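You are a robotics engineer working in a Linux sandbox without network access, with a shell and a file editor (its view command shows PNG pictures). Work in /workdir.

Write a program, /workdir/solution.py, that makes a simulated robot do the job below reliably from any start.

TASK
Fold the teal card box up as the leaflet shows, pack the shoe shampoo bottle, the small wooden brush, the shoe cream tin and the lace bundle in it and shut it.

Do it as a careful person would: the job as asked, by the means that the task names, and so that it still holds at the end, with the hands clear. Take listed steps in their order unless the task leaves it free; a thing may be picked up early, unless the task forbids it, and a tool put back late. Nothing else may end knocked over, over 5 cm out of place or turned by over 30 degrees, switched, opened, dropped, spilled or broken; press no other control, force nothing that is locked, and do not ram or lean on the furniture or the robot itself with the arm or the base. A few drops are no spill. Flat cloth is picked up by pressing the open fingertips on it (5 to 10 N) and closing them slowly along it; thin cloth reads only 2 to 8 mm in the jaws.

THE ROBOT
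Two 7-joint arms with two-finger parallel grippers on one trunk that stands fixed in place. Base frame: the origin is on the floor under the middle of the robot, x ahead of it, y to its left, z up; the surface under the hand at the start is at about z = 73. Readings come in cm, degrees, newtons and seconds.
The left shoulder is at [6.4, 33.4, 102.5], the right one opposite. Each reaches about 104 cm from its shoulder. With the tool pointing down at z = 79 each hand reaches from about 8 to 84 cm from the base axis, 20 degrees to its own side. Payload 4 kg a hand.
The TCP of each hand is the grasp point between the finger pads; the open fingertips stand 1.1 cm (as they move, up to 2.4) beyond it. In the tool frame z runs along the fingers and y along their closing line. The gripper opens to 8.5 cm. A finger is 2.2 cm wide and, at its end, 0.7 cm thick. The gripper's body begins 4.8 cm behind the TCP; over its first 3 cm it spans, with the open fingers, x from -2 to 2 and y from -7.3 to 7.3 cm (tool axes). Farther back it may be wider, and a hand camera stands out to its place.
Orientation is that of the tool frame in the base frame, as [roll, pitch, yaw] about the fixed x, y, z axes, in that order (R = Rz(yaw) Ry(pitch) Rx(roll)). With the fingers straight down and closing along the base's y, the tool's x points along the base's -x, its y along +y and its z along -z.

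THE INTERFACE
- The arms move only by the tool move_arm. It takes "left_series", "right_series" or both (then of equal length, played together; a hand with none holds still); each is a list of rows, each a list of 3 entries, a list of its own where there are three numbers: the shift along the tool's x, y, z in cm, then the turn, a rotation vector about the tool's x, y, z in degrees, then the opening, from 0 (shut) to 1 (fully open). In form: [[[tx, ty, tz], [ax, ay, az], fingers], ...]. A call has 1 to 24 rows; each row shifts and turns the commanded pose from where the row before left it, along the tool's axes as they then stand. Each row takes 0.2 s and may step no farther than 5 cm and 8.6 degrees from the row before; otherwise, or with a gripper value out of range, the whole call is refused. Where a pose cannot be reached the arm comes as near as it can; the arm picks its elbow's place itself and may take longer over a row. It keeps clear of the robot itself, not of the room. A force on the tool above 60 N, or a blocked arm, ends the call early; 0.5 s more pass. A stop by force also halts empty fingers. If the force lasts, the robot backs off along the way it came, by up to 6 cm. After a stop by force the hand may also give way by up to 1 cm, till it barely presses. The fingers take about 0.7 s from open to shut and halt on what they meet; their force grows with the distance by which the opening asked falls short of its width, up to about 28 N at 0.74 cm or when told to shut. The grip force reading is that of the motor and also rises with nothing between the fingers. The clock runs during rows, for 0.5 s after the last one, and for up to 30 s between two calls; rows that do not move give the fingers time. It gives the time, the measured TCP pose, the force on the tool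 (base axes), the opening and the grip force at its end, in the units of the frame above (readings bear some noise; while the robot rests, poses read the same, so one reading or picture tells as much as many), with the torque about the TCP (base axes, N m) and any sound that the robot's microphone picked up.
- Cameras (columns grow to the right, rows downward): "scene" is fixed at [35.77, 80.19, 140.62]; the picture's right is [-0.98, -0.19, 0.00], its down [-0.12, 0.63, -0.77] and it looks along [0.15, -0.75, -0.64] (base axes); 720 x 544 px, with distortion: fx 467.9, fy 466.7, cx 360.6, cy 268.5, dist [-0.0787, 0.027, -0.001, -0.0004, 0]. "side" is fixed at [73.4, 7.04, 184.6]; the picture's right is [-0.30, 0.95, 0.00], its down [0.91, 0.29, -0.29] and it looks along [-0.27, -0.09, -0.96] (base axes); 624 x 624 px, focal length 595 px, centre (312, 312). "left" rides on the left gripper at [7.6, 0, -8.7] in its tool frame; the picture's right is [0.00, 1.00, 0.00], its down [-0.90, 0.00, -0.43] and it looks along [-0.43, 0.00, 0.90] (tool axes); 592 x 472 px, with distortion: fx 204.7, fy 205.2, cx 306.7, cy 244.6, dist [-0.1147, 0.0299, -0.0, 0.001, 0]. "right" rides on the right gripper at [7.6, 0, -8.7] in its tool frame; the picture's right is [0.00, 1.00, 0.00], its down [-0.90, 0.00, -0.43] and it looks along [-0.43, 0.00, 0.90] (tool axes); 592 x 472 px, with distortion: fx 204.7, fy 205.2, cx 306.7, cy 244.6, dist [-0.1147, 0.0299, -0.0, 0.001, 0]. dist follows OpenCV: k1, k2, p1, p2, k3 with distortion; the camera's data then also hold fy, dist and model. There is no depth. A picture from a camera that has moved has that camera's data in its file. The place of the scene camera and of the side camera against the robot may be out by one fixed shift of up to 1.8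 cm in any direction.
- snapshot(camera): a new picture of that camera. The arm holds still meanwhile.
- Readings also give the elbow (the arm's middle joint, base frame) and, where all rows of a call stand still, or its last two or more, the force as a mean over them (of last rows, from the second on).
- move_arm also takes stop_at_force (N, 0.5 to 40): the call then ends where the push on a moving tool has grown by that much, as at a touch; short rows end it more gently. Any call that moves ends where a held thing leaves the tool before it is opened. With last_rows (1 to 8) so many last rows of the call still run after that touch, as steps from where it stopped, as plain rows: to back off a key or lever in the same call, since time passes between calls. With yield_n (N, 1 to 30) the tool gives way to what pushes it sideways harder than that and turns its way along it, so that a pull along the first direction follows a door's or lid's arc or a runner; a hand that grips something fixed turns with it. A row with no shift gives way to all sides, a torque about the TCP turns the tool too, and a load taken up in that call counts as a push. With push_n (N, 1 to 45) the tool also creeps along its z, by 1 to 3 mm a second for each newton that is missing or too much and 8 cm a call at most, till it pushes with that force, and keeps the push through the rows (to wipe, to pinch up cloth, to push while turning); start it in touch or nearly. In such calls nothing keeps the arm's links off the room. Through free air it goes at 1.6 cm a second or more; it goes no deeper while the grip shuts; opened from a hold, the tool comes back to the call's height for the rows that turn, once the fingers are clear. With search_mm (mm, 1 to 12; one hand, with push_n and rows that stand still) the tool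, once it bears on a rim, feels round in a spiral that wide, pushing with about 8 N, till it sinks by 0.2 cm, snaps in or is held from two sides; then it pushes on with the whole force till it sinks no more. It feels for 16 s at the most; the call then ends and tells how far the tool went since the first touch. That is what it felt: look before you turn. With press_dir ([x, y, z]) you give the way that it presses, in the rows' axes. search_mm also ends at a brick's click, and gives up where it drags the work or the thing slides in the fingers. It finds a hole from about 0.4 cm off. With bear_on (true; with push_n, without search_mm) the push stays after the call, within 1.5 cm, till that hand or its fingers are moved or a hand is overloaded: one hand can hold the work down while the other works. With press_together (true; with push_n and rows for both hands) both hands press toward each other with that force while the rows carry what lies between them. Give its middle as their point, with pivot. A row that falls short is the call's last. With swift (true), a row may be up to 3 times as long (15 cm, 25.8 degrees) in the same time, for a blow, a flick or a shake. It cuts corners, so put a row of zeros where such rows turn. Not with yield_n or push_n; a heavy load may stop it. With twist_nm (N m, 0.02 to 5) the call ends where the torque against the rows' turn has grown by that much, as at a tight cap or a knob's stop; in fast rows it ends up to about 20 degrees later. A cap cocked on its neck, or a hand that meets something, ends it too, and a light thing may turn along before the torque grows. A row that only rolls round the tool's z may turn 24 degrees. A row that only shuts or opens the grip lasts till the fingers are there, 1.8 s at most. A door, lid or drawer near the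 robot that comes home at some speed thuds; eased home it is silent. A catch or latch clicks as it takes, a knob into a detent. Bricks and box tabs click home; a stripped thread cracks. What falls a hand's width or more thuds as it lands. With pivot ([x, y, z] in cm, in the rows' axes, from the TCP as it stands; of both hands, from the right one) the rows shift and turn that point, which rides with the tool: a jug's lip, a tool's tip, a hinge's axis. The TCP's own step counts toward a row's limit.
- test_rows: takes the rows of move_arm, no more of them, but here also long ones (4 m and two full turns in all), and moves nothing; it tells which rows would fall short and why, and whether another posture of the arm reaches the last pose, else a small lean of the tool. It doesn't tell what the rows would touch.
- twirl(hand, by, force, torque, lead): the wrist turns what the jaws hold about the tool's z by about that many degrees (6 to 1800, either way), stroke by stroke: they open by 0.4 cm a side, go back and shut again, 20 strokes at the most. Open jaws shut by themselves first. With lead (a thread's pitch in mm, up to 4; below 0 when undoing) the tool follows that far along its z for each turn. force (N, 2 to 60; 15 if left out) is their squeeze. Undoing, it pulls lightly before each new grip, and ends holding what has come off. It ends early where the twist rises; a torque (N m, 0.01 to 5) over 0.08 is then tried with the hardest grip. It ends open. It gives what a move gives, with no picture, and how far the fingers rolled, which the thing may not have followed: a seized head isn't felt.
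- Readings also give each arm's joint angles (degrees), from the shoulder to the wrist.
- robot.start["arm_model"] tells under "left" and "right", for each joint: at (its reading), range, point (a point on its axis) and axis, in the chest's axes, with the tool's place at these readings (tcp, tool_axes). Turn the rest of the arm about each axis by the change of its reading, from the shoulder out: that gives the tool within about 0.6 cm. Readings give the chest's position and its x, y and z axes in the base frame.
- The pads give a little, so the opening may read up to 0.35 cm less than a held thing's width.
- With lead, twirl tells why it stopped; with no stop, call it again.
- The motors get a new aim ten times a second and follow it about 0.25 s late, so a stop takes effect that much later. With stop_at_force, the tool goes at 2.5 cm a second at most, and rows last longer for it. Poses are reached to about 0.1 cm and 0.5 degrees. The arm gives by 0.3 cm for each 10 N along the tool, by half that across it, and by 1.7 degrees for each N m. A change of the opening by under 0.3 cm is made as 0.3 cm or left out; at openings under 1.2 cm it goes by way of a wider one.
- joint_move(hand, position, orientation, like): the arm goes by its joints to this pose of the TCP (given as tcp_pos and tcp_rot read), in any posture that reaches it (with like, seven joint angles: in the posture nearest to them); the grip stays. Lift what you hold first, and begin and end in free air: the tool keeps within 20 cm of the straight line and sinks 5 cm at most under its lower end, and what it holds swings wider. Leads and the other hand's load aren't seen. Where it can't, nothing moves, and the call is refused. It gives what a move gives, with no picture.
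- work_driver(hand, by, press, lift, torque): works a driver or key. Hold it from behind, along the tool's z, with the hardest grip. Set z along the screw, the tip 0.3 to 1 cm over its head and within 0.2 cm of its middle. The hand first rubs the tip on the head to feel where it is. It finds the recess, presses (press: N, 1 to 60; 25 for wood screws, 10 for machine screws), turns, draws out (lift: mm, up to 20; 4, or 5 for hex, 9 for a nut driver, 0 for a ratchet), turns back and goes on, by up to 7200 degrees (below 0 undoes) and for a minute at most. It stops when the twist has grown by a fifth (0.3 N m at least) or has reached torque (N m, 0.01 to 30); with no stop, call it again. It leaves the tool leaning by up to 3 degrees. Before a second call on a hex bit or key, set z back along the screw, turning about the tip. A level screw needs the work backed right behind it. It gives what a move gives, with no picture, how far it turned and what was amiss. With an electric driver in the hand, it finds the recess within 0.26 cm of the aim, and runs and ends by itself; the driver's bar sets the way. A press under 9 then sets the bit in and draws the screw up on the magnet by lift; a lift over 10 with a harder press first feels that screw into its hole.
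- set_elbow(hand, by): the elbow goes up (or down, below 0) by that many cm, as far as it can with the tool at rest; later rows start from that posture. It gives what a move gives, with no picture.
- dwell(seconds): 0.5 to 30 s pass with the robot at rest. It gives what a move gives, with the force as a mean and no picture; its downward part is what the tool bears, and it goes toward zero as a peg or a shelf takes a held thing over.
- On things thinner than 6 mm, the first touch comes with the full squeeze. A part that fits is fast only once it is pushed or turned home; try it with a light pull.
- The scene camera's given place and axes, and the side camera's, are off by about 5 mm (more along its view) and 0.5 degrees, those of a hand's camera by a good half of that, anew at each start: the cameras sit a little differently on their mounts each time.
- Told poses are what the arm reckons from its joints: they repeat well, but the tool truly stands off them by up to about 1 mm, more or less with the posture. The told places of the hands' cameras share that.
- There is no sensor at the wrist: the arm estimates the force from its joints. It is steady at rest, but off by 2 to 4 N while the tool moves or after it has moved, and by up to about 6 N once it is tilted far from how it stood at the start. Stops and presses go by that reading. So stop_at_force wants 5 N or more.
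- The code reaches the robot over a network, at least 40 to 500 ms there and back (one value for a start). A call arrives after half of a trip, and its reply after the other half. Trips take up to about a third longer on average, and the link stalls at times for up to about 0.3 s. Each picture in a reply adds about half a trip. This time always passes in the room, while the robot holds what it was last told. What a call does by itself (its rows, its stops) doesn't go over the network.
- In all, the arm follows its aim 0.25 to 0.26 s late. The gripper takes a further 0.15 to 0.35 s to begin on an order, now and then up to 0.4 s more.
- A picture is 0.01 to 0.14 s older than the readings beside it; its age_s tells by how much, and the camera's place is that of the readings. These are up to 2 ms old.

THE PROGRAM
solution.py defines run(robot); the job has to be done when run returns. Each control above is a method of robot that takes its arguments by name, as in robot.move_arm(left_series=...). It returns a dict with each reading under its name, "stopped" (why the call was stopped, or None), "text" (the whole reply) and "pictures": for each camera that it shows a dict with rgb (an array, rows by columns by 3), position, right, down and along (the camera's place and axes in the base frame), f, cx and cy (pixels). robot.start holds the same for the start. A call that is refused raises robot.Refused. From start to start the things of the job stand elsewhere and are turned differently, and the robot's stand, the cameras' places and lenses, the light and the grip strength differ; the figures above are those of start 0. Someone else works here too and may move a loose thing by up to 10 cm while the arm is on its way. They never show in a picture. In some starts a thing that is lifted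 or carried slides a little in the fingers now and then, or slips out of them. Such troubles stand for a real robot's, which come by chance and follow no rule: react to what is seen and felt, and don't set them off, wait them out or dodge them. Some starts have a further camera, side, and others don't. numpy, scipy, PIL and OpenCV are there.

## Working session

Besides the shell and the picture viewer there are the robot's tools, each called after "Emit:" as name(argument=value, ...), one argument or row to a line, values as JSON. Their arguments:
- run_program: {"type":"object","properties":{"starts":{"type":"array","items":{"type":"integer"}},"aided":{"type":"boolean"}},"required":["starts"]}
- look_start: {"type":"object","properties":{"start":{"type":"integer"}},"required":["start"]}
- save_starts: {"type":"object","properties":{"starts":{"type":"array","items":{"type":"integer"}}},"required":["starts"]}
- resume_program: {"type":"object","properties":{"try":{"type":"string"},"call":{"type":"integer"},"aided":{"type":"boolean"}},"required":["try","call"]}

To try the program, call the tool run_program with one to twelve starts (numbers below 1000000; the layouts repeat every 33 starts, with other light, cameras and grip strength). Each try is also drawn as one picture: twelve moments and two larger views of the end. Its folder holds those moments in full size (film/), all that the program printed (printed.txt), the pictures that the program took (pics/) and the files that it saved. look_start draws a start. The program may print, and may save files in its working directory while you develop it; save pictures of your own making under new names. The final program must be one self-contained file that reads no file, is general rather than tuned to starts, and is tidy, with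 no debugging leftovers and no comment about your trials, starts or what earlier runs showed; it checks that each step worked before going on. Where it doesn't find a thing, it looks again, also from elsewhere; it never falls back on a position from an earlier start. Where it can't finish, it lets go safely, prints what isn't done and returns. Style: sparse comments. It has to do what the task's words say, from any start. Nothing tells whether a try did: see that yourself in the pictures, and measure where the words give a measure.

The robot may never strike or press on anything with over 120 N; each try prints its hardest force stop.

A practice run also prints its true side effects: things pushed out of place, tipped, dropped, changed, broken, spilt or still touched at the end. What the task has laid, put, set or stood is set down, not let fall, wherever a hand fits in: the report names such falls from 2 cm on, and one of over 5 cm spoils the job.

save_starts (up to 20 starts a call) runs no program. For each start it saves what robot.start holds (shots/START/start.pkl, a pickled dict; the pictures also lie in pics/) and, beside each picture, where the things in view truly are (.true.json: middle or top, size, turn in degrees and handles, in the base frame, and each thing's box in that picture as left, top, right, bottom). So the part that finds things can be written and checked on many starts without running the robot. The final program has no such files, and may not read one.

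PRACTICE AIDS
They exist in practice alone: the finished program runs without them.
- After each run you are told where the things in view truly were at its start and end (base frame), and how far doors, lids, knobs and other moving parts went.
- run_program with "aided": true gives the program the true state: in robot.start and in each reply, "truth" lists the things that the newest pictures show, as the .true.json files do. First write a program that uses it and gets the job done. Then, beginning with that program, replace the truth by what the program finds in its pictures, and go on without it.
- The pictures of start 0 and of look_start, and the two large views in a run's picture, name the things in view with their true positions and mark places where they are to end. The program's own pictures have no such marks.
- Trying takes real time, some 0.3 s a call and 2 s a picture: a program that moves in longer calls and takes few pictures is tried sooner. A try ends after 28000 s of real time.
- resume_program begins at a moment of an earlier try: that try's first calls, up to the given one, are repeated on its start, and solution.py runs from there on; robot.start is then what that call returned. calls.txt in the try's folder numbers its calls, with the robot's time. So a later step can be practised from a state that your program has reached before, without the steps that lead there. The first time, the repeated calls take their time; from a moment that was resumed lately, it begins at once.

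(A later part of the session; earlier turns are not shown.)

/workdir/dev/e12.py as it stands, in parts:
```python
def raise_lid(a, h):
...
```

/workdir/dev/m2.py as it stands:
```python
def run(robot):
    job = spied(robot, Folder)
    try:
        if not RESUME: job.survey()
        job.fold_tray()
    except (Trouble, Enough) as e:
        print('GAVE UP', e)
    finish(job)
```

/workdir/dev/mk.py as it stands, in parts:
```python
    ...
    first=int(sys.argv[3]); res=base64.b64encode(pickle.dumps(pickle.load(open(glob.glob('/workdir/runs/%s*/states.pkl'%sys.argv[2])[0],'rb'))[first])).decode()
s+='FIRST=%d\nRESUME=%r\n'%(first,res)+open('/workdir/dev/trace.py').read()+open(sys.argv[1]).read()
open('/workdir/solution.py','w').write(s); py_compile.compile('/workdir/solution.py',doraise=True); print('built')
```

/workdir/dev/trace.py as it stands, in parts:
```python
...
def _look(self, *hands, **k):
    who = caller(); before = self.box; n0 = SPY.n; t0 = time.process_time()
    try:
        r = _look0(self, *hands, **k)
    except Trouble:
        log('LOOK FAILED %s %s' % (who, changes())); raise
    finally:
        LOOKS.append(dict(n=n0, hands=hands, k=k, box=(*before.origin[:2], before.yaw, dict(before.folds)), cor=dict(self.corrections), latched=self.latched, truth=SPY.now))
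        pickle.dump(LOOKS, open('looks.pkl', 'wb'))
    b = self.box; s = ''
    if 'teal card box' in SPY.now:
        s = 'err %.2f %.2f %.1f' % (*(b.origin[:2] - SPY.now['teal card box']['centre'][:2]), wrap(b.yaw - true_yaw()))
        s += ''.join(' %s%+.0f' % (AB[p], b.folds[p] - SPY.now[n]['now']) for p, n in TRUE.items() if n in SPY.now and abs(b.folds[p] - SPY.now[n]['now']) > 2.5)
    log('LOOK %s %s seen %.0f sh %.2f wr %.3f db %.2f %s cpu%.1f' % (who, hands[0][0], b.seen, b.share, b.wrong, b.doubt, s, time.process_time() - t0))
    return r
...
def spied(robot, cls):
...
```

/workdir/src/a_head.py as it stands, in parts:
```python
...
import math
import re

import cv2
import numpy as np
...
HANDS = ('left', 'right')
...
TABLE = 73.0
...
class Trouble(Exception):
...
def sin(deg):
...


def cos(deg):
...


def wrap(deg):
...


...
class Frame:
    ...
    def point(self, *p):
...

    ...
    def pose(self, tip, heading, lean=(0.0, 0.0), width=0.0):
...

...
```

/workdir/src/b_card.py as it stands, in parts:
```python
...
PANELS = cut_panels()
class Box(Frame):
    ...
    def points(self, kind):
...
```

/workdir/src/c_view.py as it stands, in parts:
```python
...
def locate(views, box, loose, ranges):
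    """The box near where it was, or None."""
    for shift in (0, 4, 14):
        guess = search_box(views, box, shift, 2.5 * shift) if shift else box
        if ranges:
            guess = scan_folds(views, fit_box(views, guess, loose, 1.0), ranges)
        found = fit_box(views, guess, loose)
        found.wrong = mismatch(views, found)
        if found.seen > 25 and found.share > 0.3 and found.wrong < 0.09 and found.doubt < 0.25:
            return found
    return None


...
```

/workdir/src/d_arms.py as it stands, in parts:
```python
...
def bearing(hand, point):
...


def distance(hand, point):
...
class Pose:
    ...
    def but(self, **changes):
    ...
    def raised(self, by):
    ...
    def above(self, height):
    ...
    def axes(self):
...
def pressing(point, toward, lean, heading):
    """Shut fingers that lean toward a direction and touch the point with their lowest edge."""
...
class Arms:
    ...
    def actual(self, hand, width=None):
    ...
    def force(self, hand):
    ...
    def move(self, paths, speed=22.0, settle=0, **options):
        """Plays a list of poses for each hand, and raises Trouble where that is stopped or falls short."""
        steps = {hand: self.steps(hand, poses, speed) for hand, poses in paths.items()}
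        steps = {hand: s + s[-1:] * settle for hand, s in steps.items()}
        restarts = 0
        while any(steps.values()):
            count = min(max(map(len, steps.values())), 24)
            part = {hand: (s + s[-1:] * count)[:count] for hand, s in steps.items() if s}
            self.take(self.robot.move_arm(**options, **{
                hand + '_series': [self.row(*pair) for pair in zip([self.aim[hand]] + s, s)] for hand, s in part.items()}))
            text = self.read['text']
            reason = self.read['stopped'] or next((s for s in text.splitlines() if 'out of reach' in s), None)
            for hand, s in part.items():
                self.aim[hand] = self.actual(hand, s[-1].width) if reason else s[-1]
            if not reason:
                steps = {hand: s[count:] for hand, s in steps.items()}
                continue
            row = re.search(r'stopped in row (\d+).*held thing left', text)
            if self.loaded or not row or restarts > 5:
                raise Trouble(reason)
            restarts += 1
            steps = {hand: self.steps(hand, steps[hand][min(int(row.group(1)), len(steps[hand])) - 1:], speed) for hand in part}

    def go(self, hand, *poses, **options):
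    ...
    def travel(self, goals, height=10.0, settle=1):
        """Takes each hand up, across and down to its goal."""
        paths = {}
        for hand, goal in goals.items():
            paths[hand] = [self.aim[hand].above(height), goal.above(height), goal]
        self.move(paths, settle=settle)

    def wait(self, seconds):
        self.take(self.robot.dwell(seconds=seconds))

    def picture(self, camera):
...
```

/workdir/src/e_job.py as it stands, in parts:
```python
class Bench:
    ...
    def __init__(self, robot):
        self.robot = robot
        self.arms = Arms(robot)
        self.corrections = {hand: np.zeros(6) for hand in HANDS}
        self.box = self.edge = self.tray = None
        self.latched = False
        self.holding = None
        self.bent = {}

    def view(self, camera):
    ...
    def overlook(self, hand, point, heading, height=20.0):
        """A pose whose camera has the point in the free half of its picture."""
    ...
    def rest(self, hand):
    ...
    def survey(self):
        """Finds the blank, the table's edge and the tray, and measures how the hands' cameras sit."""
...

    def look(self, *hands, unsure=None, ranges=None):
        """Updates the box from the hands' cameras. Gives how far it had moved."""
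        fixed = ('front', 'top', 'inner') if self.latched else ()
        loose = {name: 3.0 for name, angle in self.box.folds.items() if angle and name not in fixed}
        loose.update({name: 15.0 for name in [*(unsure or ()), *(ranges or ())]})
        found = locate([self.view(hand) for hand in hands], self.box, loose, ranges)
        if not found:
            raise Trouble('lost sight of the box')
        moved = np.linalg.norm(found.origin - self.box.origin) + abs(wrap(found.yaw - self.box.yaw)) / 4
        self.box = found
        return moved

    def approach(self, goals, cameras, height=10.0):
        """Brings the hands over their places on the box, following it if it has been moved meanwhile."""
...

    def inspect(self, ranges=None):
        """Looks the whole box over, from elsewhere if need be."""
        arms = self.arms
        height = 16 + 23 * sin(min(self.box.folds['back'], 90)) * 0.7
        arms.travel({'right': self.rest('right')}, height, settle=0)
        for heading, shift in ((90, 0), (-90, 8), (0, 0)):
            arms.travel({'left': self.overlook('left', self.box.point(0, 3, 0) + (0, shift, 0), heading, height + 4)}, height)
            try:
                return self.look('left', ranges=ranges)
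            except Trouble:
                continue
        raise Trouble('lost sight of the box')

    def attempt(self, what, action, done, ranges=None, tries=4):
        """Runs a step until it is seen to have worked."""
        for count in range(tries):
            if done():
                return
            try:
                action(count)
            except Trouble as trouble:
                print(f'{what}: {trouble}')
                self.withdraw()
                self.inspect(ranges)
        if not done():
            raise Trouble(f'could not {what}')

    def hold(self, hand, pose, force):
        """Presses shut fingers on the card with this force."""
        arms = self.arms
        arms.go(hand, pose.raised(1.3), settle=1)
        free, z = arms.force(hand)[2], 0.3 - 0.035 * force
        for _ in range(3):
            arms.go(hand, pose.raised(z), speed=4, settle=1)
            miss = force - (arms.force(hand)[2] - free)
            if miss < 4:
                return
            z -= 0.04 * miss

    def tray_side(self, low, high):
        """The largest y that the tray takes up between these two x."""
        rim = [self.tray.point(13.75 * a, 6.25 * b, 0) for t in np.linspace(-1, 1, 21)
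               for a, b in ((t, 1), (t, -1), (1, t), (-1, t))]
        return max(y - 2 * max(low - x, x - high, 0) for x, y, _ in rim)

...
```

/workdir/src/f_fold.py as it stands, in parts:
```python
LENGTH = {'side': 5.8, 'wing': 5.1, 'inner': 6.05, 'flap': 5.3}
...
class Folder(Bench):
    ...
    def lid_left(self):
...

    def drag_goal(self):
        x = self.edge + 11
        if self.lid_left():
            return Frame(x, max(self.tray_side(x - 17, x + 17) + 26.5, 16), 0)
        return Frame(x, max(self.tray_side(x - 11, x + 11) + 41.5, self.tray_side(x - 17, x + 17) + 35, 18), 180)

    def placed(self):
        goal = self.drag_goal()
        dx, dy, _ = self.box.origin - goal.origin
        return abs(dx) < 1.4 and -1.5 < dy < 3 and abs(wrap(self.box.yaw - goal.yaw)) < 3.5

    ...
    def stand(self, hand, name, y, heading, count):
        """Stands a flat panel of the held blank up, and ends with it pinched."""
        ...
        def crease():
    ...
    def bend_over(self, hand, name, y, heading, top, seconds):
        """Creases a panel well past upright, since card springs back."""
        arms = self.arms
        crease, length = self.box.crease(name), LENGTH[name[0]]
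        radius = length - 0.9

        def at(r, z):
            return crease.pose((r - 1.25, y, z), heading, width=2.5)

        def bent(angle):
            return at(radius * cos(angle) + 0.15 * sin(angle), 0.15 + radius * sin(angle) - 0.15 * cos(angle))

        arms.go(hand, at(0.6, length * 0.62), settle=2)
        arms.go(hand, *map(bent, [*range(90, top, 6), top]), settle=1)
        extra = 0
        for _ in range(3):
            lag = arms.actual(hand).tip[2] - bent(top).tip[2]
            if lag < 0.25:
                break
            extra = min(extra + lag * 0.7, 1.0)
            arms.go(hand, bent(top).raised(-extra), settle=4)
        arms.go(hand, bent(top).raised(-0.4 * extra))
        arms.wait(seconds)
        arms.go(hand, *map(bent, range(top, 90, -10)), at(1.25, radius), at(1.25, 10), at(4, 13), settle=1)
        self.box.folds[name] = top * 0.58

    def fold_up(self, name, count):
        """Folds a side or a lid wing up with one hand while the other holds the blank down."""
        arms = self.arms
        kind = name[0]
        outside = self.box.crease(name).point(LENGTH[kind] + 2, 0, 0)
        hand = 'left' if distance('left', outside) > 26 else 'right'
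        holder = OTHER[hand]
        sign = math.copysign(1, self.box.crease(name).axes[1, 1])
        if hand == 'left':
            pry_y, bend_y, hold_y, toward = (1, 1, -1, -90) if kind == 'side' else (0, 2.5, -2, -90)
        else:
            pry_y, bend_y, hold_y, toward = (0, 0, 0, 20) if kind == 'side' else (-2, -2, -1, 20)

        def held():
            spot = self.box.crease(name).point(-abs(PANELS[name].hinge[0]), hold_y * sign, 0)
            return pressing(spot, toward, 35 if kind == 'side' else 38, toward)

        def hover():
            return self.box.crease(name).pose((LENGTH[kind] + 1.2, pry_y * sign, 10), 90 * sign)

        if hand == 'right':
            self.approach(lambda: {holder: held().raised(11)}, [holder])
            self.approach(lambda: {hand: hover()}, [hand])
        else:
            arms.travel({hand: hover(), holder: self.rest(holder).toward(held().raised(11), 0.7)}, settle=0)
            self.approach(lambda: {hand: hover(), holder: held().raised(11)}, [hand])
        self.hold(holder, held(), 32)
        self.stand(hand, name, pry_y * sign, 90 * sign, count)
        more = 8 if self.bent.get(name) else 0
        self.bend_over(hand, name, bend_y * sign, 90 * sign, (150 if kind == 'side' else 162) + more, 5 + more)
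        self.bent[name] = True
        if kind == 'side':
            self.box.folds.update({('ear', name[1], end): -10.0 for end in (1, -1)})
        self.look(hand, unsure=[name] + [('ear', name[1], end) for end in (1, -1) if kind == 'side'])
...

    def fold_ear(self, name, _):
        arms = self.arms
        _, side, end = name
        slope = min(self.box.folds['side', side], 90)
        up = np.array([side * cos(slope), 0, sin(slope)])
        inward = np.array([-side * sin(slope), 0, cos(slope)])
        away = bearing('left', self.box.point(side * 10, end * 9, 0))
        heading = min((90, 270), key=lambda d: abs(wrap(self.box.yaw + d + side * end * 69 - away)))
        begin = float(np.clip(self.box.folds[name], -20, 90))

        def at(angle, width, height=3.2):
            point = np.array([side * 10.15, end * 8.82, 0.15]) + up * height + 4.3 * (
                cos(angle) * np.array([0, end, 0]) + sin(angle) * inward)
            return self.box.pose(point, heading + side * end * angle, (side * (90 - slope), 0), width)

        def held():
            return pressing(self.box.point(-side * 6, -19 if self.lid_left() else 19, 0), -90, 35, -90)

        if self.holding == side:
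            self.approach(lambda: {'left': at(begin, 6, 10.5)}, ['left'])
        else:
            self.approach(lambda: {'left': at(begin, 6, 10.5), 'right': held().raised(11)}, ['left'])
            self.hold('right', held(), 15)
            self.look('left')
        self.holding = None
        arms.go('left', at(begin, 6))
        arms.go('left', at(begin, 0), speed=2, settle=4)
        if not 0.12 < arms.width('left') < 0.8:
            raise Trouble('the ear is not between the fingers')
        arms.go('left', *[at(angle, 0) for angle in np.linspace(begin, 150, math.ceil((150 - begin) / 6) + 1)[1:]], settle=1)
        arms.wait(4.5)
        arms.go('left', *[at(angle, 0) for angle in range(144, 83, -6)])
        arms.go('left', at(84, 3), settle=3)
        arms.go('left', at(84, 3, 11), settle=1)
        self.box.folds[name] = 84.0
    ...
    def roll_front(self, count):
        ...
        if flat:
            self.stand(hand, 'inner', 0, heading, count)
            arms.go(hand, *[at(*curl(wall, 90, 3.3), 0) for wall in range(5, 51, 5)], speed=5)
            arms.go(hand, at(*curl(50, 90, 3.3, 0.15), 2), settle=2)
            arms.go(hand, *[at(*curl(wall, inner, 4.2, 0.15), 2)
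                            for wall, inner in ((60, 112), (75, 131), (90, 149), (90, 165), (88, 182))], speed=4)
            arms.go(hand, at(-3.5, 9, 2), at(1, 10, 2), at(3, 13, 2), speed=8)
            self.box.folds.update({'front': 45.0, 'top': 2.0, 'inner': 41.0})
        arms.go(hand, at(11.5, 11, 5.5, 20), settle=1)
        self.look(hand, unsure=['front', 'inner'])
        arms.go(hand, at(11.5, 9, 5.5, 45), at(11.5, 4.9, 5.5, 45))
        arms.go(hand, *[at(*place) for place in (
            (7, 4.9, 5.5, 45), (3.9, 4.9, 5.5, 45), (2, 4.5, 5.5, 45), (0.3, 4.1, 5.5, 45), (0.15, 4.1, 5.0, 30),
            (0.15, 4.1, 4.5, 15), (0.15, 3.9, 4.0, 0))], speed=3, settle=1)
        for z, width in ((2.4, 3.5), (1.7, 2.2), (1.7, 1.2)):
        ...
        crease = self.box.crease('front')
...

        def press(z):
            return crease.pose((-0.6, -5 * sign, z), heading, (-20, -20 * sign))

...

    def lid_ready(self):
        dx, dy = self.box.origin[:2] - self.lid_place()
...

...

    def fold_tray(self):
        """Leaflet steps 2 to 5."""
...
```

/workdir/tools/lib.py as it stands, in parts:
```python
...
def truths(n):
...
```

```bash
cd /workdir; cat > /tmp/ed.py <<'E'
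import re
def sub(f, old, new):
    s=open(f).read()
    assert s.count(old)==1, (f, s.count(old), old[:60])
    open(f,'w').write(s.replace(old,new))
def between(f, a, b, new):
    s=open(f).read(); i=s.index(a); j=s.index(b,i) if b else len(s)
    open(f,'w').write(s[:i]+new+s[j:])
E
cp /tmp/ed.py tools/ed.py; cp -r src dev/src_ctx3
cat > /tmp/b.py <<'E'
exec(open('/workdir/tools/ed.py').read())
sub('src/c_view.py',"found.seen > 25 and found.share > 0.3 and found.wrong < 0.09 and found.doubt < 0.25","found.seen > 28 and found.wrong < 0.06 and found.doubt < 0.25")
between('src/d_arms.py',"            text = self.read['text']\n","    def go(",'''            text, stopped = self.read['text'], self.read['stopped']
            reason = stopped or next((line for line in text.splitlines() if 'out of reach' in line), None)
            self.aim.update({hand: s[-1] for hand, s in part.items()})
            if not reason:
                steps = {hand: s[count:] for hand, s in steps.items()}
                continue
            steps = {hand: steps.get(hand) or [self.aim[hand]] for hand in HANDS}
            self.resync(HANDS if stopped else part)
            # Card that is meant to slide in the jaws counts as a lost load, too.
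            row = re.search(r'stopped in row (\\d+).*held thing left', text)
            if self.loaded or not row or restarts > 5:
                raise Trouble(reason)
            restarts += 1
            steps = {hand: self.steps(hand, s[min(int(row.group(1)), len(s)) - 1:], speed) for hand, s in steps.items()}

    def resync(self, hands):
        self.aim.update({hand: self.actual(hand, self.aim[hand].width) for hand in hands})

''')
between('src/d_arms.py',"        paths = {}\n        for hand, goal in goals.items():","    def wait(",'''        self.move({hand: [self.aim[hand].above(height), goal.above(height), goal] for hand, goal in goals.items()},
                  settle=settle)
        off = [hand for hand, goal in goals.items() if np.linalg.norm(self.actual(hand, goal.width).tip - goal.tip) > 0.6]
        if off and settle:
            self.wait(0.6)
            self.resync(off)
            self.move({hand: [goals[hand]] for hand in off}, settle=1)

''')
f='src/e_job.py'
sub(f,"def look(self, *hands, unsure=None, ranges=None):","def look(self, *hands, unsure=None, ranges=None, earlier=()):")
sub(f,"locate([self.view(hand) for hand in hands], self.box","locate([*earlier, *map(self.view, hands)], self.box")
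between(f,"    def inspect(","    def attempt(",'''    def clearance(self):
        """A height at which a hand passes over all of the box."""
        return max(self.box.points('border')[:, 2].max() - TABLE + 4, 12)

    def inspect(self, ranges=None):
        """Looks the whole box over from two places, and from others if need be."""
        arms = self.arms
        height = self.clearance() + 4
        arms.travel({'right': self.rest('right')}, height, settle=0)
        for heading, y in ((90, 0), (-90, 8), (0, -4)):
            middle = self.box.point(0, 3, 0)
            arms.travel({'left': self.overlook('left', middle + (7, y, 0), heading, height + 3)}, height)
            first = self.view('left')
            arms.travel({'left': self.overlook('left', middle + (-6, y, 0), heading, height + 3)}, height)
            try:
                return self.look('left', ranges=ranges, earlier=[first])
            except Trouble:
                continue
        raise Trouble('lost sight of the box')

''')
between(f,"    def hold(","    def tray_side(",'''    def hold(self, hand, pose, force):
        """Presses shut fingers on the card with this force."""
        arms = self.arms
        arms.go(hand, pose.raised(1.6), settle=1)
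        free, z = arms.force(hand)[2], 0.4 - 0.04 * force
        for _ in range(4):
            arms.go(hand, pose.raised(z), speed=4, settle=1)
            push = arms.force(hand)[2] - free
            if push > force - 4:
                return
            z -= (force - push) * np.clip((0.4 - z) / max(push, 1), 0.035, 0.07)
        raise Trouble('the fingers find nothing to press on')

''')
f='src/f_fold.py'
sub(f,'''    def drag_goal(self):
        x = self.edge + 11
''','''    def work_x(self):
        """The near side either hangs well over the table's edge or lies well inside it, within the left hand's reach."""
        return self.edge + 11.3 if self.edge > 37.5 else max(self.edge + 18.8, 48.5)

    def drag_goal(self):
        x = self.work_x()
''')
sub(f,"return abs(dx) < 1.4 and","return abs(dx) < 1.1 and")
sub(f,"at(1.25, radius), at(1.25, 10), at(4, 13), settle=1)\n        self.box.folds[name] = top * 0.58","at(1.25, radius), at(1.25, 10))\n        self.box.folds[name] = top * 0.58")
between(f,"    def fold_up(","    def fold_ear(",'''    def fold_up(self, name, count):
        """Folds a side or a lid wing up with the left hand while the right one holds the blank down."""
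        arms = self.arms
        kind, side = name
        sign = math.copysign(1, self.box.crease(name).axes[1, 1])
        pry_y, bend_y, hold_y, lean, top = (1, 1, -1, 35, 154) if kind == 'side' else (0, 2.5, -2, 38, 162)

        def held():
            return pressing(self.box.crease(name).point(-abs(PANELS[name].hinge[0]), hold_y * sign, 0), -90, lean, -90)

        def hover(r, z):
            return self.box.crease(name).pose((r, pry_y * sign, z), 90 * sign)

        self.approach(lambda: {'left': hover(LENGTH[kind] + 1.2, 10), 'right': held().raised(12)}, ['left'])
        self.hold('right', held(), 32)
        self.stand('left', name, pry_y * sign, 90 * sign, count)
        more = 6 if name in self.bent else 0
        self.bend_over('left', name, bend_y * sign, 90 * sign, top + more, 5 + more)
        self.bent.add(name)
        lifted = arms.aim['right'].raised(13)
        arms.move({'right': [lifted, lifted.but(tip=lifted.tip - (0, 6, 0))], 'left': [hover(0, 15), hover(-2, 15)]}, settle=1)
        ears = [('ear', side, end) for end in (1, -1) if kind == 'side']
        self.box.folds.update(dict.fromkeys(ears, -22.0))
        self.look('left', unsure=[name, *ears])

''')
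sub('src/e_job.py',"self.bent = {}","self.bent = set()")
sub(f,"np.clip(self.box.folds[name], -20, 90)","np.clip(self.box.folds[name], -30, 90)")
sub(f,"        self.holding = None\n        flat =","        self.holding = None\n        arms.clicks = 0\n        flat =")
sub(f,'''        arms.go(hand, at(11.5, 11, 5.5, 20), settle=1)
        self.look(hand, unsure=['front', 'inner'])
        arms.go(hand, at(11.5, 9, 5.5, 45), at(11.5, 4.9, 5.5, 45))
''','''        arms.go(hand, at(11.5, 11, 5.5, 20), at(11.5, 9, 5.5, 45), at(11.5, 4.9, 5.5, 45))
''')
between(f,"        def press(z):","    def lid_ready(",'''        ridge = crease.pose((-0.6, -5 * sign, 6.1), heading, (-20, -20 * sign))
        arms.go(holder, arms.aim[holder].raised(13), ridge.raised(8))
        self.hold(holder, ridge, 34)
        for width in (1.2, 0, 1.3) * 3:
            if arms.clicks < 2:
                arms.go(hand, cage.but(width=width), settle=5)
        arms.go(holder, ridge.raised(8))
        arms.go(hand, cage.but(width=6.5), settle=4)
        arms.move({hand: [cage.but(width=6.5).raised(8), at(-3, 15, 0)], holder: [self.rest(holder)]}, settle=1)
        self.box.folds.update({'front': 90.0, 'top': 84.0, 'inner': 96.0})
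        self.box.folds.update({(kind, side, *end): 89.0 for side in (1, -1) for kind, end in (('side', ()), ('ear', (-1,)))})
        if arms.clicks < 2:
            raise Trouble('the tabs did not both click home')
        self.look(hand, unsure=['front'])

    def lid_place(self):
        x = self.work_x()
        return x, max(self.tray_side(x - 14, x + 14) + 14, 4)

''')
between(f,"    def fold_tray(",None,'''    def raise_lid(self, count):
        """Stands the lid's flap up and, by it, raises the back wall and the lid."""
        arms = self.arms

        def held(y, lean):
            return pressing(self.box.point(0, y, 0), -90, lean, -90)

        def at(back, width, along=3.3):
            slope = 90 + max(back - 45, 0)
            return self.box.crease('back').pose((23.1 * cos(back) + along * cos(slope), 0, 0.15 + 23.1 * sin(back) + along * sin(slope)),
                                                -90, (90 - slope, 0), width)

        self.approach(lambda: {'left': self.box.crease('flap').pose((6.5, 0, 10), -90), 'right': held(23.5, 38).raised(13)},
                      ['left'], self.clearance())
        self.hold('right', held(23.5, 38), 32)
        self.stand('left', 'flap', 0, -90, count)
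        arms.go('right', arms.aim['right'].raised(13), held(1, 30).raised(12))
        self.hold('right', held(1, 30), 25)
        arms.go('left', *[at(back, 0) for back in range(4, 93, 4)], speed=8)
        arms.wait(5)
        arms.go('left', *[at(back, 0) for back in range(88, 47, -4)], speed=8)
        arms.go('left', at(48, 5), settle=3)
        arms.go('left', at(48, 5, 10))
        self.box.folds.update({'back': 34.0, 'flap': 46.0})
        arms.move({'right': [arms.aim['right'].raised(13), self.overlook('right', self.box.point(14, 6, 0), 90, 17)],
                   'left': [arms.aim['left'].raised(4), self.rest('left').above(30)]}, settle=1)
        self.look('right', ranges={'back': (0, 60), 'flap': (0, 90)})

    def fold(self):
        """The leaflet's steps up to the open box."""
        def angle(name):
            return self.box.folds[name]

        self.attempt('lay the blank straight', self.drag, self.placed, tries=10)
        near = -1 if self.lid_left() else 1
        for name in (('side', near), ('side', -near)):
            self.attempt('fold a side up', partial(self.fold_up, name), lambda: angle(name) > 82, {name: (0, 96)}, 6)
        for name in [('ear', side, end) for side in (near, -near) for end in (1, -1)]:
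            self.attempt('fold an ear in', partial(self.fold_ear, name), lambda: angle(name) > 70, {name: (-36, 96)})
        self.attempt('lock the front wall', self.roll_front, lambda: angle('front') > 82, {'front': (0, 90), 'inner': (0, 120)}, 6)
        self.latched = True
        self.box.folds.update({'front': 90.0, 'top': 84.0, 'inner': 96.0})
        self.attempt('move the box beside the tray', self.turn_box, self.lid_ready)
        for name in (('wing', -1), ('wing', 1)):
            self.attempt('fold a lid wing up', partial(self.fold_up, name), lambda: angle(name) > 88, {name: (0, 108)}, 6)
        self.attempt('raise the lid', self.raise_lid, lambda: angle('back') > 20, {'back': (0, 60), 'flap': (0, 96)}, 6)


''')
sub('src/a_head.py',"import re\n","import re\nfrom functools import partial\n")
sub('dev/trace.py',"hands=hands, k=k,","hands=hands, k={a: b for a, b in k.items() if a != 'earlier'},")
sub('dev/m2.py',"job.fold_tray()","job.fold()")
E
python3 /tmp/b.py; cat > /tmp/a.py <<'E'
exec(open('/workdir/tools/lib.py').read())
N=['shoe shampoo bottle','small wooden brush','shoe cream tin','lace bundle']
for n in range(33):
    T=truths(n); g=[T[k] for k in N if k in T]
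    far=max(g,key=lambda t:distance('right',t['centre'])); 
    d=distance('right',far['centre']); 
    if d>66 or min(distance('right',t['centre']) for t in g)<36: print(n,len(g),far['name'],'d %.1f'%d,'min %.1f'%min(distance('right',t['centre']) for t in g),'rel yaw %.0f'%(wrap(2*(far['yaw']-bearing('right',far['centre'])))/2),far['centre'],far['size'])
E
python3 /tmp/a.py
cat > dev/m3.py <<'E'


def run(robot):
    job = spied(robot, Folder)
    job.survey(); a = job.arms; t = job.tray; out = []
    b = bearing('right', t.origin); h = b + wrap(2 * (t.yaw + 90 - b)) / 2
    for H, p in ((20, t.origin), (11, t.point(7, 0, 0)), (11, t.point(-7, 0, 0))):
        a.travel({'right': job.overlook('right', p, h, H)}, 11)
        pic = a.picture('right'); out.append(({k: pic.get(k) for k in ('rgb', 'position', 'right', 'down', 'along', 'f', 'fy', 'cx', 'cy', 'dist')}, job.corrections['right'], SPY.now))
    pickle.dump((out, t.origin, t.yaw), open('goods.pkl', 'wb'))
E
python3 dev/mk.py dev/m3.py
```

```text
0 4 lace bundle d 50.2 min 35.0 rel yaw -53 [56.6, -34.1, 74.3] [8.4, 2.8, 1.8]
1 4 lace bundle d 71.9 min 54.7 rel yaw 65 [77.3, -21.2, 74.3] [8.4, 2.8, 1.8]
2 4 shoe shampoo bottle d 71.5 min 52.1 rel yaw -71 [75.7, -16.0, 74.4] [9.0, 3.8, 2.1]
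5 4 lace bundle d 52.7 min 34.6 rel yaw 72 [59.1, -33.1, 74.3] [8.4, 2.8, 1.8]
8 4 shoe shampoo bottle d 74.7 min 54.7 rel yaw 80 [80.7, -25.9, 74.4] [9.0, 3.8, 2.1]
10 4 lace bundle d 72.0 min 51.7 rel yaw -81 [78.1, -26.5, 74.3] [8.4, 2.8, 1.8]
12 4 lace bundle d 69.6 min 49.2 rel yaw 88 [75.8, -28.5, 74.3] [8.4, 2.8, 1.8]
15 4 shoe shampoo bottle d 50.8 min 35.4 rel yaw 58 [57.2, -34.4, 74.4] [9.0, 3.8, 2.1]
16 4 lace bundle d 71.6 min 51.2 rel yaw -80 [77.6, -25.4, 74.3] [8.4, 2.8, 1.8]
18 4 lace bundle d 70.6 min 52.7 rel yaw -62 [76.2, -22.9, 74.3] [8.4, 2.8, 1.8]
20 4 shoe shampoo bottle d 78.3 min 57.9 rel yaw 87 [84.5, -27.6, 74.4] [9.0, 3.8, 2.1]
21 4 shoe shampoo bottle d 68.9 min 48.4 rel yaw -90 [74.3, -21.8, 74.4] [9.0, 3.8, 2.1]
23 4 shoe shampoo bottle d 67.0 min 63.2 rel yaw -18 [70.9, -15.2, 74.4] [9.0, 3.8, 2.1]
24 4 shoe shampoo bottle d 66.0 min 47.1 rel yaw 73 [72.4, -32.2, 74.4] [9.0, 3.8, 2.1]
26 4 lace bundle d 67.1 min 47.2 rel yaw 82 [73.4, -36.1, 74.3] [8.4, 2.8, 1.8]
27 4 shoe shampoo bottle d 76.8 min 72.0 rel yaw 23 [82.4, -44.3, 74.4] [9.0, 3.8, 2.1]
28 4 shoe shampoo bottle d 69.2 min 49.1 rel yaw 83 [75.6, -31.1, 74.4] [9.0, 3.8, 2.1]
30 4 lace bundle d 66.2 min 59.1 rel yaw -25 [71.3, -20.6, 74.3] [8.4, 2.8, 1.8]
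31 4 shoe shampoo bottle d 69.0 min 51.5 rel yaw -61 [74.7, -23.5, 74.4] [9.0, 3.8, 2.1]
32 4 lace bundle d 70.1 min 50.6 rel yaw -71 [76.5, -34.8, 74.3] [8.4, 2.8, 1.8]
built
```

```bash
cd /workdir; tail -12 solution.py; grep -c "def raise_lid" src/f_fold.py; ls runs | tail -3
```

```text
def finish(job):
    STATES[SPY.n] = state(job); pickle.dump(STATES, open('states.pkl', 'wb')); print('end', SPY.n, SPY.t, FAILS)


def run(robot):
    job = spied(robot, Folder)
    job.survey(); a = job.arms; t = job.tray; out = []
    b = bearing('right', t.origin); h = b + wrap(2 * (t.yaw + 90 - b)) / 2
    for H, p in ((20, t.origin), (11, t.point(7, 0, 0)), (11, t.point(-7, 0, 0))):
        a.travel({'right': job.overlook('right', p, h, H)}, 11)
        pic = a.picture('right'); out.append(({k: pic.get(k) for k in ('rgb', 'position', 'right', 'down', 'along', 'f', 'fy', 'cx', 'cy', 'dist')}, job.corrections['right'], SPY.now))
    pickle.dump((out, t.origin, t.yaw), open('goods.pkl', 'wb'))
1
040_start15
040_start2
040_start9
```

Emit:
run_program(
  starts=[0,2,3,5,8,11,13,17,20,23,27,30],
  aided=true,
)

```text
start 0: the program ran to its end; ended at 26 s after 14 calls; force stops 0; side effects: none; picture: runs/041_start0/film.png
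truly, at the start (base frame, cm): teal card box middle [47.5, 11.0, 73.1], turned -22.0 degrees; shoe shampoo bottle middle [39.4, -45.2, 74.4], turned 124.0 degrees; teal card box inside top [47.6, 11.2, 73.3], turned -22.0 degrees; small wooden brush middle [44.9, -41.6, 74.5], turned 119.0 degrees; shoe cream tin middle [50.8, -37.8, 74.4], turned 122.0 degrees; lace bundle middle [56.6, -34.1, 74.3], turned 126.0 degrees; teal card box front wall middle [43.0, -0.2, 73.1], turned to -0.0 degrees (shut 90.0, open 0.0); teal card box wall top middle [41.8, -3.2, 73.1], turned to -0.0 degrees (shut 90.0, open 0.0); teal card box left front ear middle [31.0, 5.1, 73.1], turned to -0.0 degrees (shut 90.0, open 0.0); teal card box inner wall middle [40.6, -6.1, 73.1], turned to 0.0 degrees (shut 90.0, open 0.0); cream goods tray middle [47.8, -39.8, 73.6], turned 122.0 degrees; teal card box left side middle [35.5, 16.0, 73.1], turned to 0.0 degrees (shut 90.0, open 0.0); teal card box right front ear middle [55.2, -4.8, 73.1], turned to -0.0 degrees (shut 90.0, open 0.0); teal card box right side middle [59.6, 6.1, 73.1], turned to 0.0 degrees (shut 90.0, open 0.0); teal card box back wall middle [52.1, 22.2, 73.1], turned to -0.0 degrees (shut 90.0, open 0.0); teal card box left back ear middle [39.9, 26.8, 73.1], turned to 0.0 degrees (shut 90.0, open 0.0)
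truly, at the end (base frame, cm): teal card box middle [47.5, 11.0, 73.1], turned -22.0 degrees; shoe shampoo bottle middle [39.4, -45.2, 74.4], turned 124.0 degrees; teal card box inside top [47.6, 11.2, 73.3], turned -22.0 degrees; small wooden brush middle [44.9, -41.6, 74.5], turned 119.0 degrees; shoe cream tin middle [50.8, -37.8, 74.4], turned 122.0 degrees; lace bundle middle [56.6, -34.1, 74.3], turned 126.0 degrees; cream goods tray middle [47.8, -39.8, 73.6], turned 122.0 degrees; teal card box back wall middle [52.1, 22.2, 73.1], turned to -0.0 degrees (shut 90.0, open 0.0); teal card box left back ear middle [39.9, 26.8, 73.1], turned to 0.0 degrees (shut 90.0, open 0.0); teal card box lid middle [56.5, 32.9, 73.1], turned to 0.0 degrees (shut 90.0, open 0.0); teal card box right back ear middle [64.1, 17.0, 73.1], turned to 0.0 degrees (shut 90.0, open 0.0); teal card box left side middle [35.5, 16.0, 73.1], turned to 0.0 degrees (shut 90.0, open 0.0); teal card box right side middle [59.6, 6.1, 73.1], turned to 0.0 degrees (shut 90.0, open 0.0); teal card box left lid wing middle [45.5, 37.8, 73.1], turned to 0.0 degrees (shut 90.0, open 0.0); teal card box right lid wing middle [67.7, 28.7, 73.1], turned to 0.0 degrees (shut 90.0, open 0.0); teal card box front wall middle [43.0, -0.2, 73.1], turned to -0.0 degrees (shut 90.0, open 0.0)
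truly, parts that move: teal card box front wall turns from 90 (shut) to 0 (open) degrees: -0 at the start, -0 to -0 on the way, -0 at the end; teal card box wall top turns from 90 (shut) to 0 (open) degrees: -0 at the start, -0 to -0 on the way, -0 at the end; teal card box left front ear turns from 90 (shut) to 0 (open) degrees: -0 at the start, -0 to -0 on the way, -0 at the end; teal card box inner wall turns from 90 (shut) to 0 (open) degrees: 0 at the start, 0 to 0 on the way, 0 at the end; teal card box left side turns from 90 (shut) to 0 (open) degrees: 0 at the start, 0 to 0 on the way, 0 at the end; teal card box right front ear turns from 90 (shut) to 0 (open) degrees: -0 at the start, -0 to -0 on the way, -0 at the end; teal card box right side turns from 90 (shut) to 0 (open) degrees: 0 at the start, 0 to 0 on the way, 0 at the end; teal card box back wall turns from 90 (shut) to 0 (open) degrees: -0 at the start, -0 to -0 on the way, -0 at the end

start 2: the program ran to its end; ended at 26 s after 14 calls; force stops 0; side effects: none; picture: runs/041_start2/film.png
truly, at the start (base frame, cm): teal card box middle [66.9, 28.6, 73.1], turned 143.0 degrees; shoe shampoo bottle middle [75.7, -16.0, 74.4], turned -57.0 degrees; teal card box inside top [66.8, 28.4, 73.3], turned 143.0 degrees; small wooden brush middle [70.0, -19.5, 74.5], turned -62.0 degrees; shoe cream tin middle [64.0, -23.0, 74.4], turned -59.0 degrees; lace bundle middle [58.1, -26.6, 74.3], turned -55.0 degrees; teal card box lid middle [52.8, 9.6, 73.1], turned to 0.0 degrees (shut 90.0, open 0.0); teal card box back wall middle [59.7, 18.9, 73.1], turned to -0.0 degrees (shut 90.0, open 0.0); teal card box right lid wing middle [43.0, 16.5, 73.1], turned to 0.0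 degrees (shut 90.0, open 0.0); teal card box right back ear middle [49.5, 26.9, 73.1], turned to 0.0 degrees (shut 90.0, open 0.0); teal card box lid flap middle [46.2, 0.7, 73.1], turned to 0.0 degrees (shut 90.0, open 0.0); teal card box left lid wing middle [62.2, 2.2, 73.1], turned to 0.0 degrees (shut 90.0, open 0.0); teal card box right side middle [56.5, 36.4, 73.1], turned to 0.0 degrees (shut 90.0, open 0.0); teal card box left back ear middle [70.4, 11.3, 73.1], turned to 0.0 degrees (shut 90.0, open 0.0); teal card box left side middle [77.4, 20.7, 73.1], turned to 0.0 degrees (shut 90.0, open 0.0); cream goods tray middle [67.1, -21.2, 73.6], turned -59.0 degrees
truly, at the end (base frame, cm): teal card box middle [66.9, 28.6, 73.1], turned 143.0 degrees; shoe shampoo bottle middle [75.7, -16.0, 74.4], turned -57.0 degrees; teal card box inside top [66.8, 28.4, 73.3], turned 143.0 degrees; small wooden brush middle [70.0, -19.5, 74.5], turned -62.0 degrees; shoe cream tin middle [64.0, -23.0, 74.4], turned -59.0 degrees; lace bundle middle [58.1, -26.6, 74.3], turned -55.0 degrees; cream goods tray middle [67.1, -21.2, 73.6], turned -59.0 degrees; teal card box back wall middle [59.7, 18.9, 73.1], turned to -0.0 degrees (shut 90.0, open 0.0); teal card box right back ear middle [49.5, 26.9, 73.1], turned to 0.0 degrees (shut 90.0, open 0.0); teal card box right side middle [56.5, 36.4, 73.1], turned to 0.0 degrees (shut 90.0, open 0.0); teal card box left lid wing middle [62.2, 2.2, 73.1], turned to 0.0 degrees (shut 90.0, open 0.0); teal card box left back ear middle [70.4, 11.3, 73.1], turned to 0.0 degrees (shut 90.0, open 0.0); teal card box left side middle [77.4, 20.7, 73.1], turned to 0.0 degrees (shut 90.0, open 0.0); teal card box lid flap middle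 [46.2, 0.7, 73.1], turned to 0.0 degrees (shut 90.0, open 0.0); teal card box lid middle [52.8, 9.6, 73.1], turned to 0.0 degrees (shut 90.0, open 0.0); teal card box front wall middle [74.2, 38.2, 73.1], turned to -0.0 degrees (shut 90.0, open 0.0)
truly, parts that move: teal card box lid turns from 90 (shut) to 0 (open) degrees: 0 at the start, 0 to 0 on the way, 0 at the end; teal card box back wall turns from 90 (shut) to 0 (open) degrees: -0 at the start, -0 to -0 on the way, -0 at the end; teal card box right lid wing turns from 90 (shut) to 0 (open) degrees: 0 at the start, 0 to 0 on the way, 0 at the end; teal card box right back ear turns from 90 (shut) to 0 (open) degrees: 0 at the start, 0 to 0 on the way, 0 at the end; teal card box lid flap turns from 90 (shut) to 0 (open) degrees: 0 at the start, 0 to 0 on the way, 0 at the end; teal card box left lid wing turns from 90 (shut) to 0 (open) degrees: 0 at the start, 0 to 0 on the way, 0 at the end; teal card box right side turns from 90 (shut) to 0 (open) degrees: 0 at the start, 0 to 0 on the way, 0 at the end; teal card box left back ear turns from 90 (shut) to 0 (open) degrees: 0 at the start, 0 to 0 on the way, 0 at the end

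start 3: the program ran to its end; ended at 23 s after 14 calls; force stops 0; side effects: none; picture: runs/041_start3/film.png
truly, at the start (base frame, cm): teal card box middle [51.7, 17.7, 73.1], turned -28.0 degrees; shoe shampoo bottle middle [68.6, -30.9, 74.4], turned -90.0 degrees; teal card box inside top [51.8, 17.8, 73.3], turned -28.0 degrees; small wooden brush middle [62.0, -30.7, 74.5], turned -95.0 degrees; shoe cream tin middle [55.0, -30.4, 74.4], turned -92.0 degrees; lace bundle middle [48.1, -30.2, 74.3], turned -88.0 degrees; teal card box front wall middle [46.1, 7.0, 73.1], turned to -0.0 degrees (shut 90.0, open 0.0); cream goods tray middle [58.6, -30.6, 73.6], turned -92.0 degrees; teal card box right side middle [63.2, 11.6, 73.1], turned to 0.0 degrees (shut 90.0, open 0.0); teal card box wall top middle [44.6, 4.1, 73.1], turned to -0.0 degrees (shut 90.0, open 0.0); teal card box right front ear middle [57.8, 1.2, 73.1], turned to -0.0 degrees (shut 90.0, open 0.0); teal card box back wall middle [57.3, 28.4, 73.1], turned to -0.0 degrees (shut 90.0, open 0.0); teal card box left side middle [40.1, 23.8, 73.1], turned to 0.0 degrees (shut 90.0, open 0.0); teal card box inner wall middle [43.1, 1.3, 73.1], turned to 0.0 degrees (shut 90.0, open 0.0); teal card box left front ear middle [34.7, 13.3, 73.1], turned to -0.0 degrees (shut 90.0, open 0.0); teal card box right back ear middle [68.7, 22.0, 73.1], turned to 0.0 degrees (shut 90.0, open 0.0)
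truly, at the end (base frame, cm): teal card box middle [51.7, 17.7, 73.1], turned -28.0 degrees; shoe shampoo bottle middle [68.6, -30.9, 74.4], turned -90.0 degrees; teal card box inside top [51.8, 17.8, 73.3], turned -28.0 degrees; small wooden brush middle [62.0, -30.7, 74.5], turned -95.0 degrees; shoe cream tin middle [55.0, -30.4, 74.4], turned -92.0 degrees; lace bundle middle [48.1, -30.2, 74.3], turned -88.0 degrees; cream goods tray middle [58.6, -30.6, 73.6], turned -92.0 degrees; teal card box back wall middle [57.3, 28.4, 73.1], turned to -0.0 degrees (shut 90.0, open 0.0); teal card box left back ear middle [45.6, 34.2, 73.1], turned to 0.0 degrees (shut 90.0, open 0.0); teal card box lid middle [62.7, 38.6, 73.1], turned to 0.0 degrees (shut 90.0, open 0.0); teal card box right back ear middle [68.7, 22.0, 73.1], turned to 0.0 degrees (shut 90.0, open 0.0); teal card box left side middle [40.1, 23.8, 73.1], turned to 0.0 degrees (shut 90.0, open 0.0); teal card box right side middle [63.2, 11.6, 73.1], turned to 0.0 degrees (shut 90.0, open 0.0); teal card box left lid wing middle [52.2, 44.5, 73.1], turned to 0.0 degrees (shut 90.0, open 0.0); teal card box right lid wing middle [73.4, 33.3, 73.1], turned to 0.0 degrees (shut 90.0, open 0.0); teal card box front wall middle [46.1, 7.0, 73.1], turned to -0.0 degrees (shut 90.0, open 0.0)
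truly, parts that move: teal card box front wall turns from 90 (shut) to 0 (open) degrees: -0 at the start, -0 to -0 on the way, -0 at the end; teal card box right side turns from 90 (shut) to 0 (open) degrees: 0 at the start, 0 to 0 on the way, 0 at the end; teal card box wall top turns from 90 (shut) to 0 (open) degrees: -0 at the start, -0 to -0 on the way, -0 at the end; teal card box right front ear turns from 90 (shut) to 0 (open) degrees: -0 at the start, -0 to -0 on the way, -0 at the end; teal card box back wall turns from 90 (shut) to 0 (open) degrees: -0 at the start, -0 to -0 on the way, -0 at the end; teal card box left side turns from 90 (shut) to 0 (open) degrees: 0 at the start, 0 to 0 on the way, 0 at the end; teal card box inner wall turns from 90 (shut) to 0 (open) degrees: 0 at the start, 0 to 0 on the way, 0 at the end; teal card box left front ear turns from 90 (shut) to 0 (open) degrees: -0 at the start, -0 to -0 on the way, -0 at the end

start 5: the program ran to its end; ended at 22 s after 14 calls; force stops 0; side effects: none; picture: runs/041_start5/film.png
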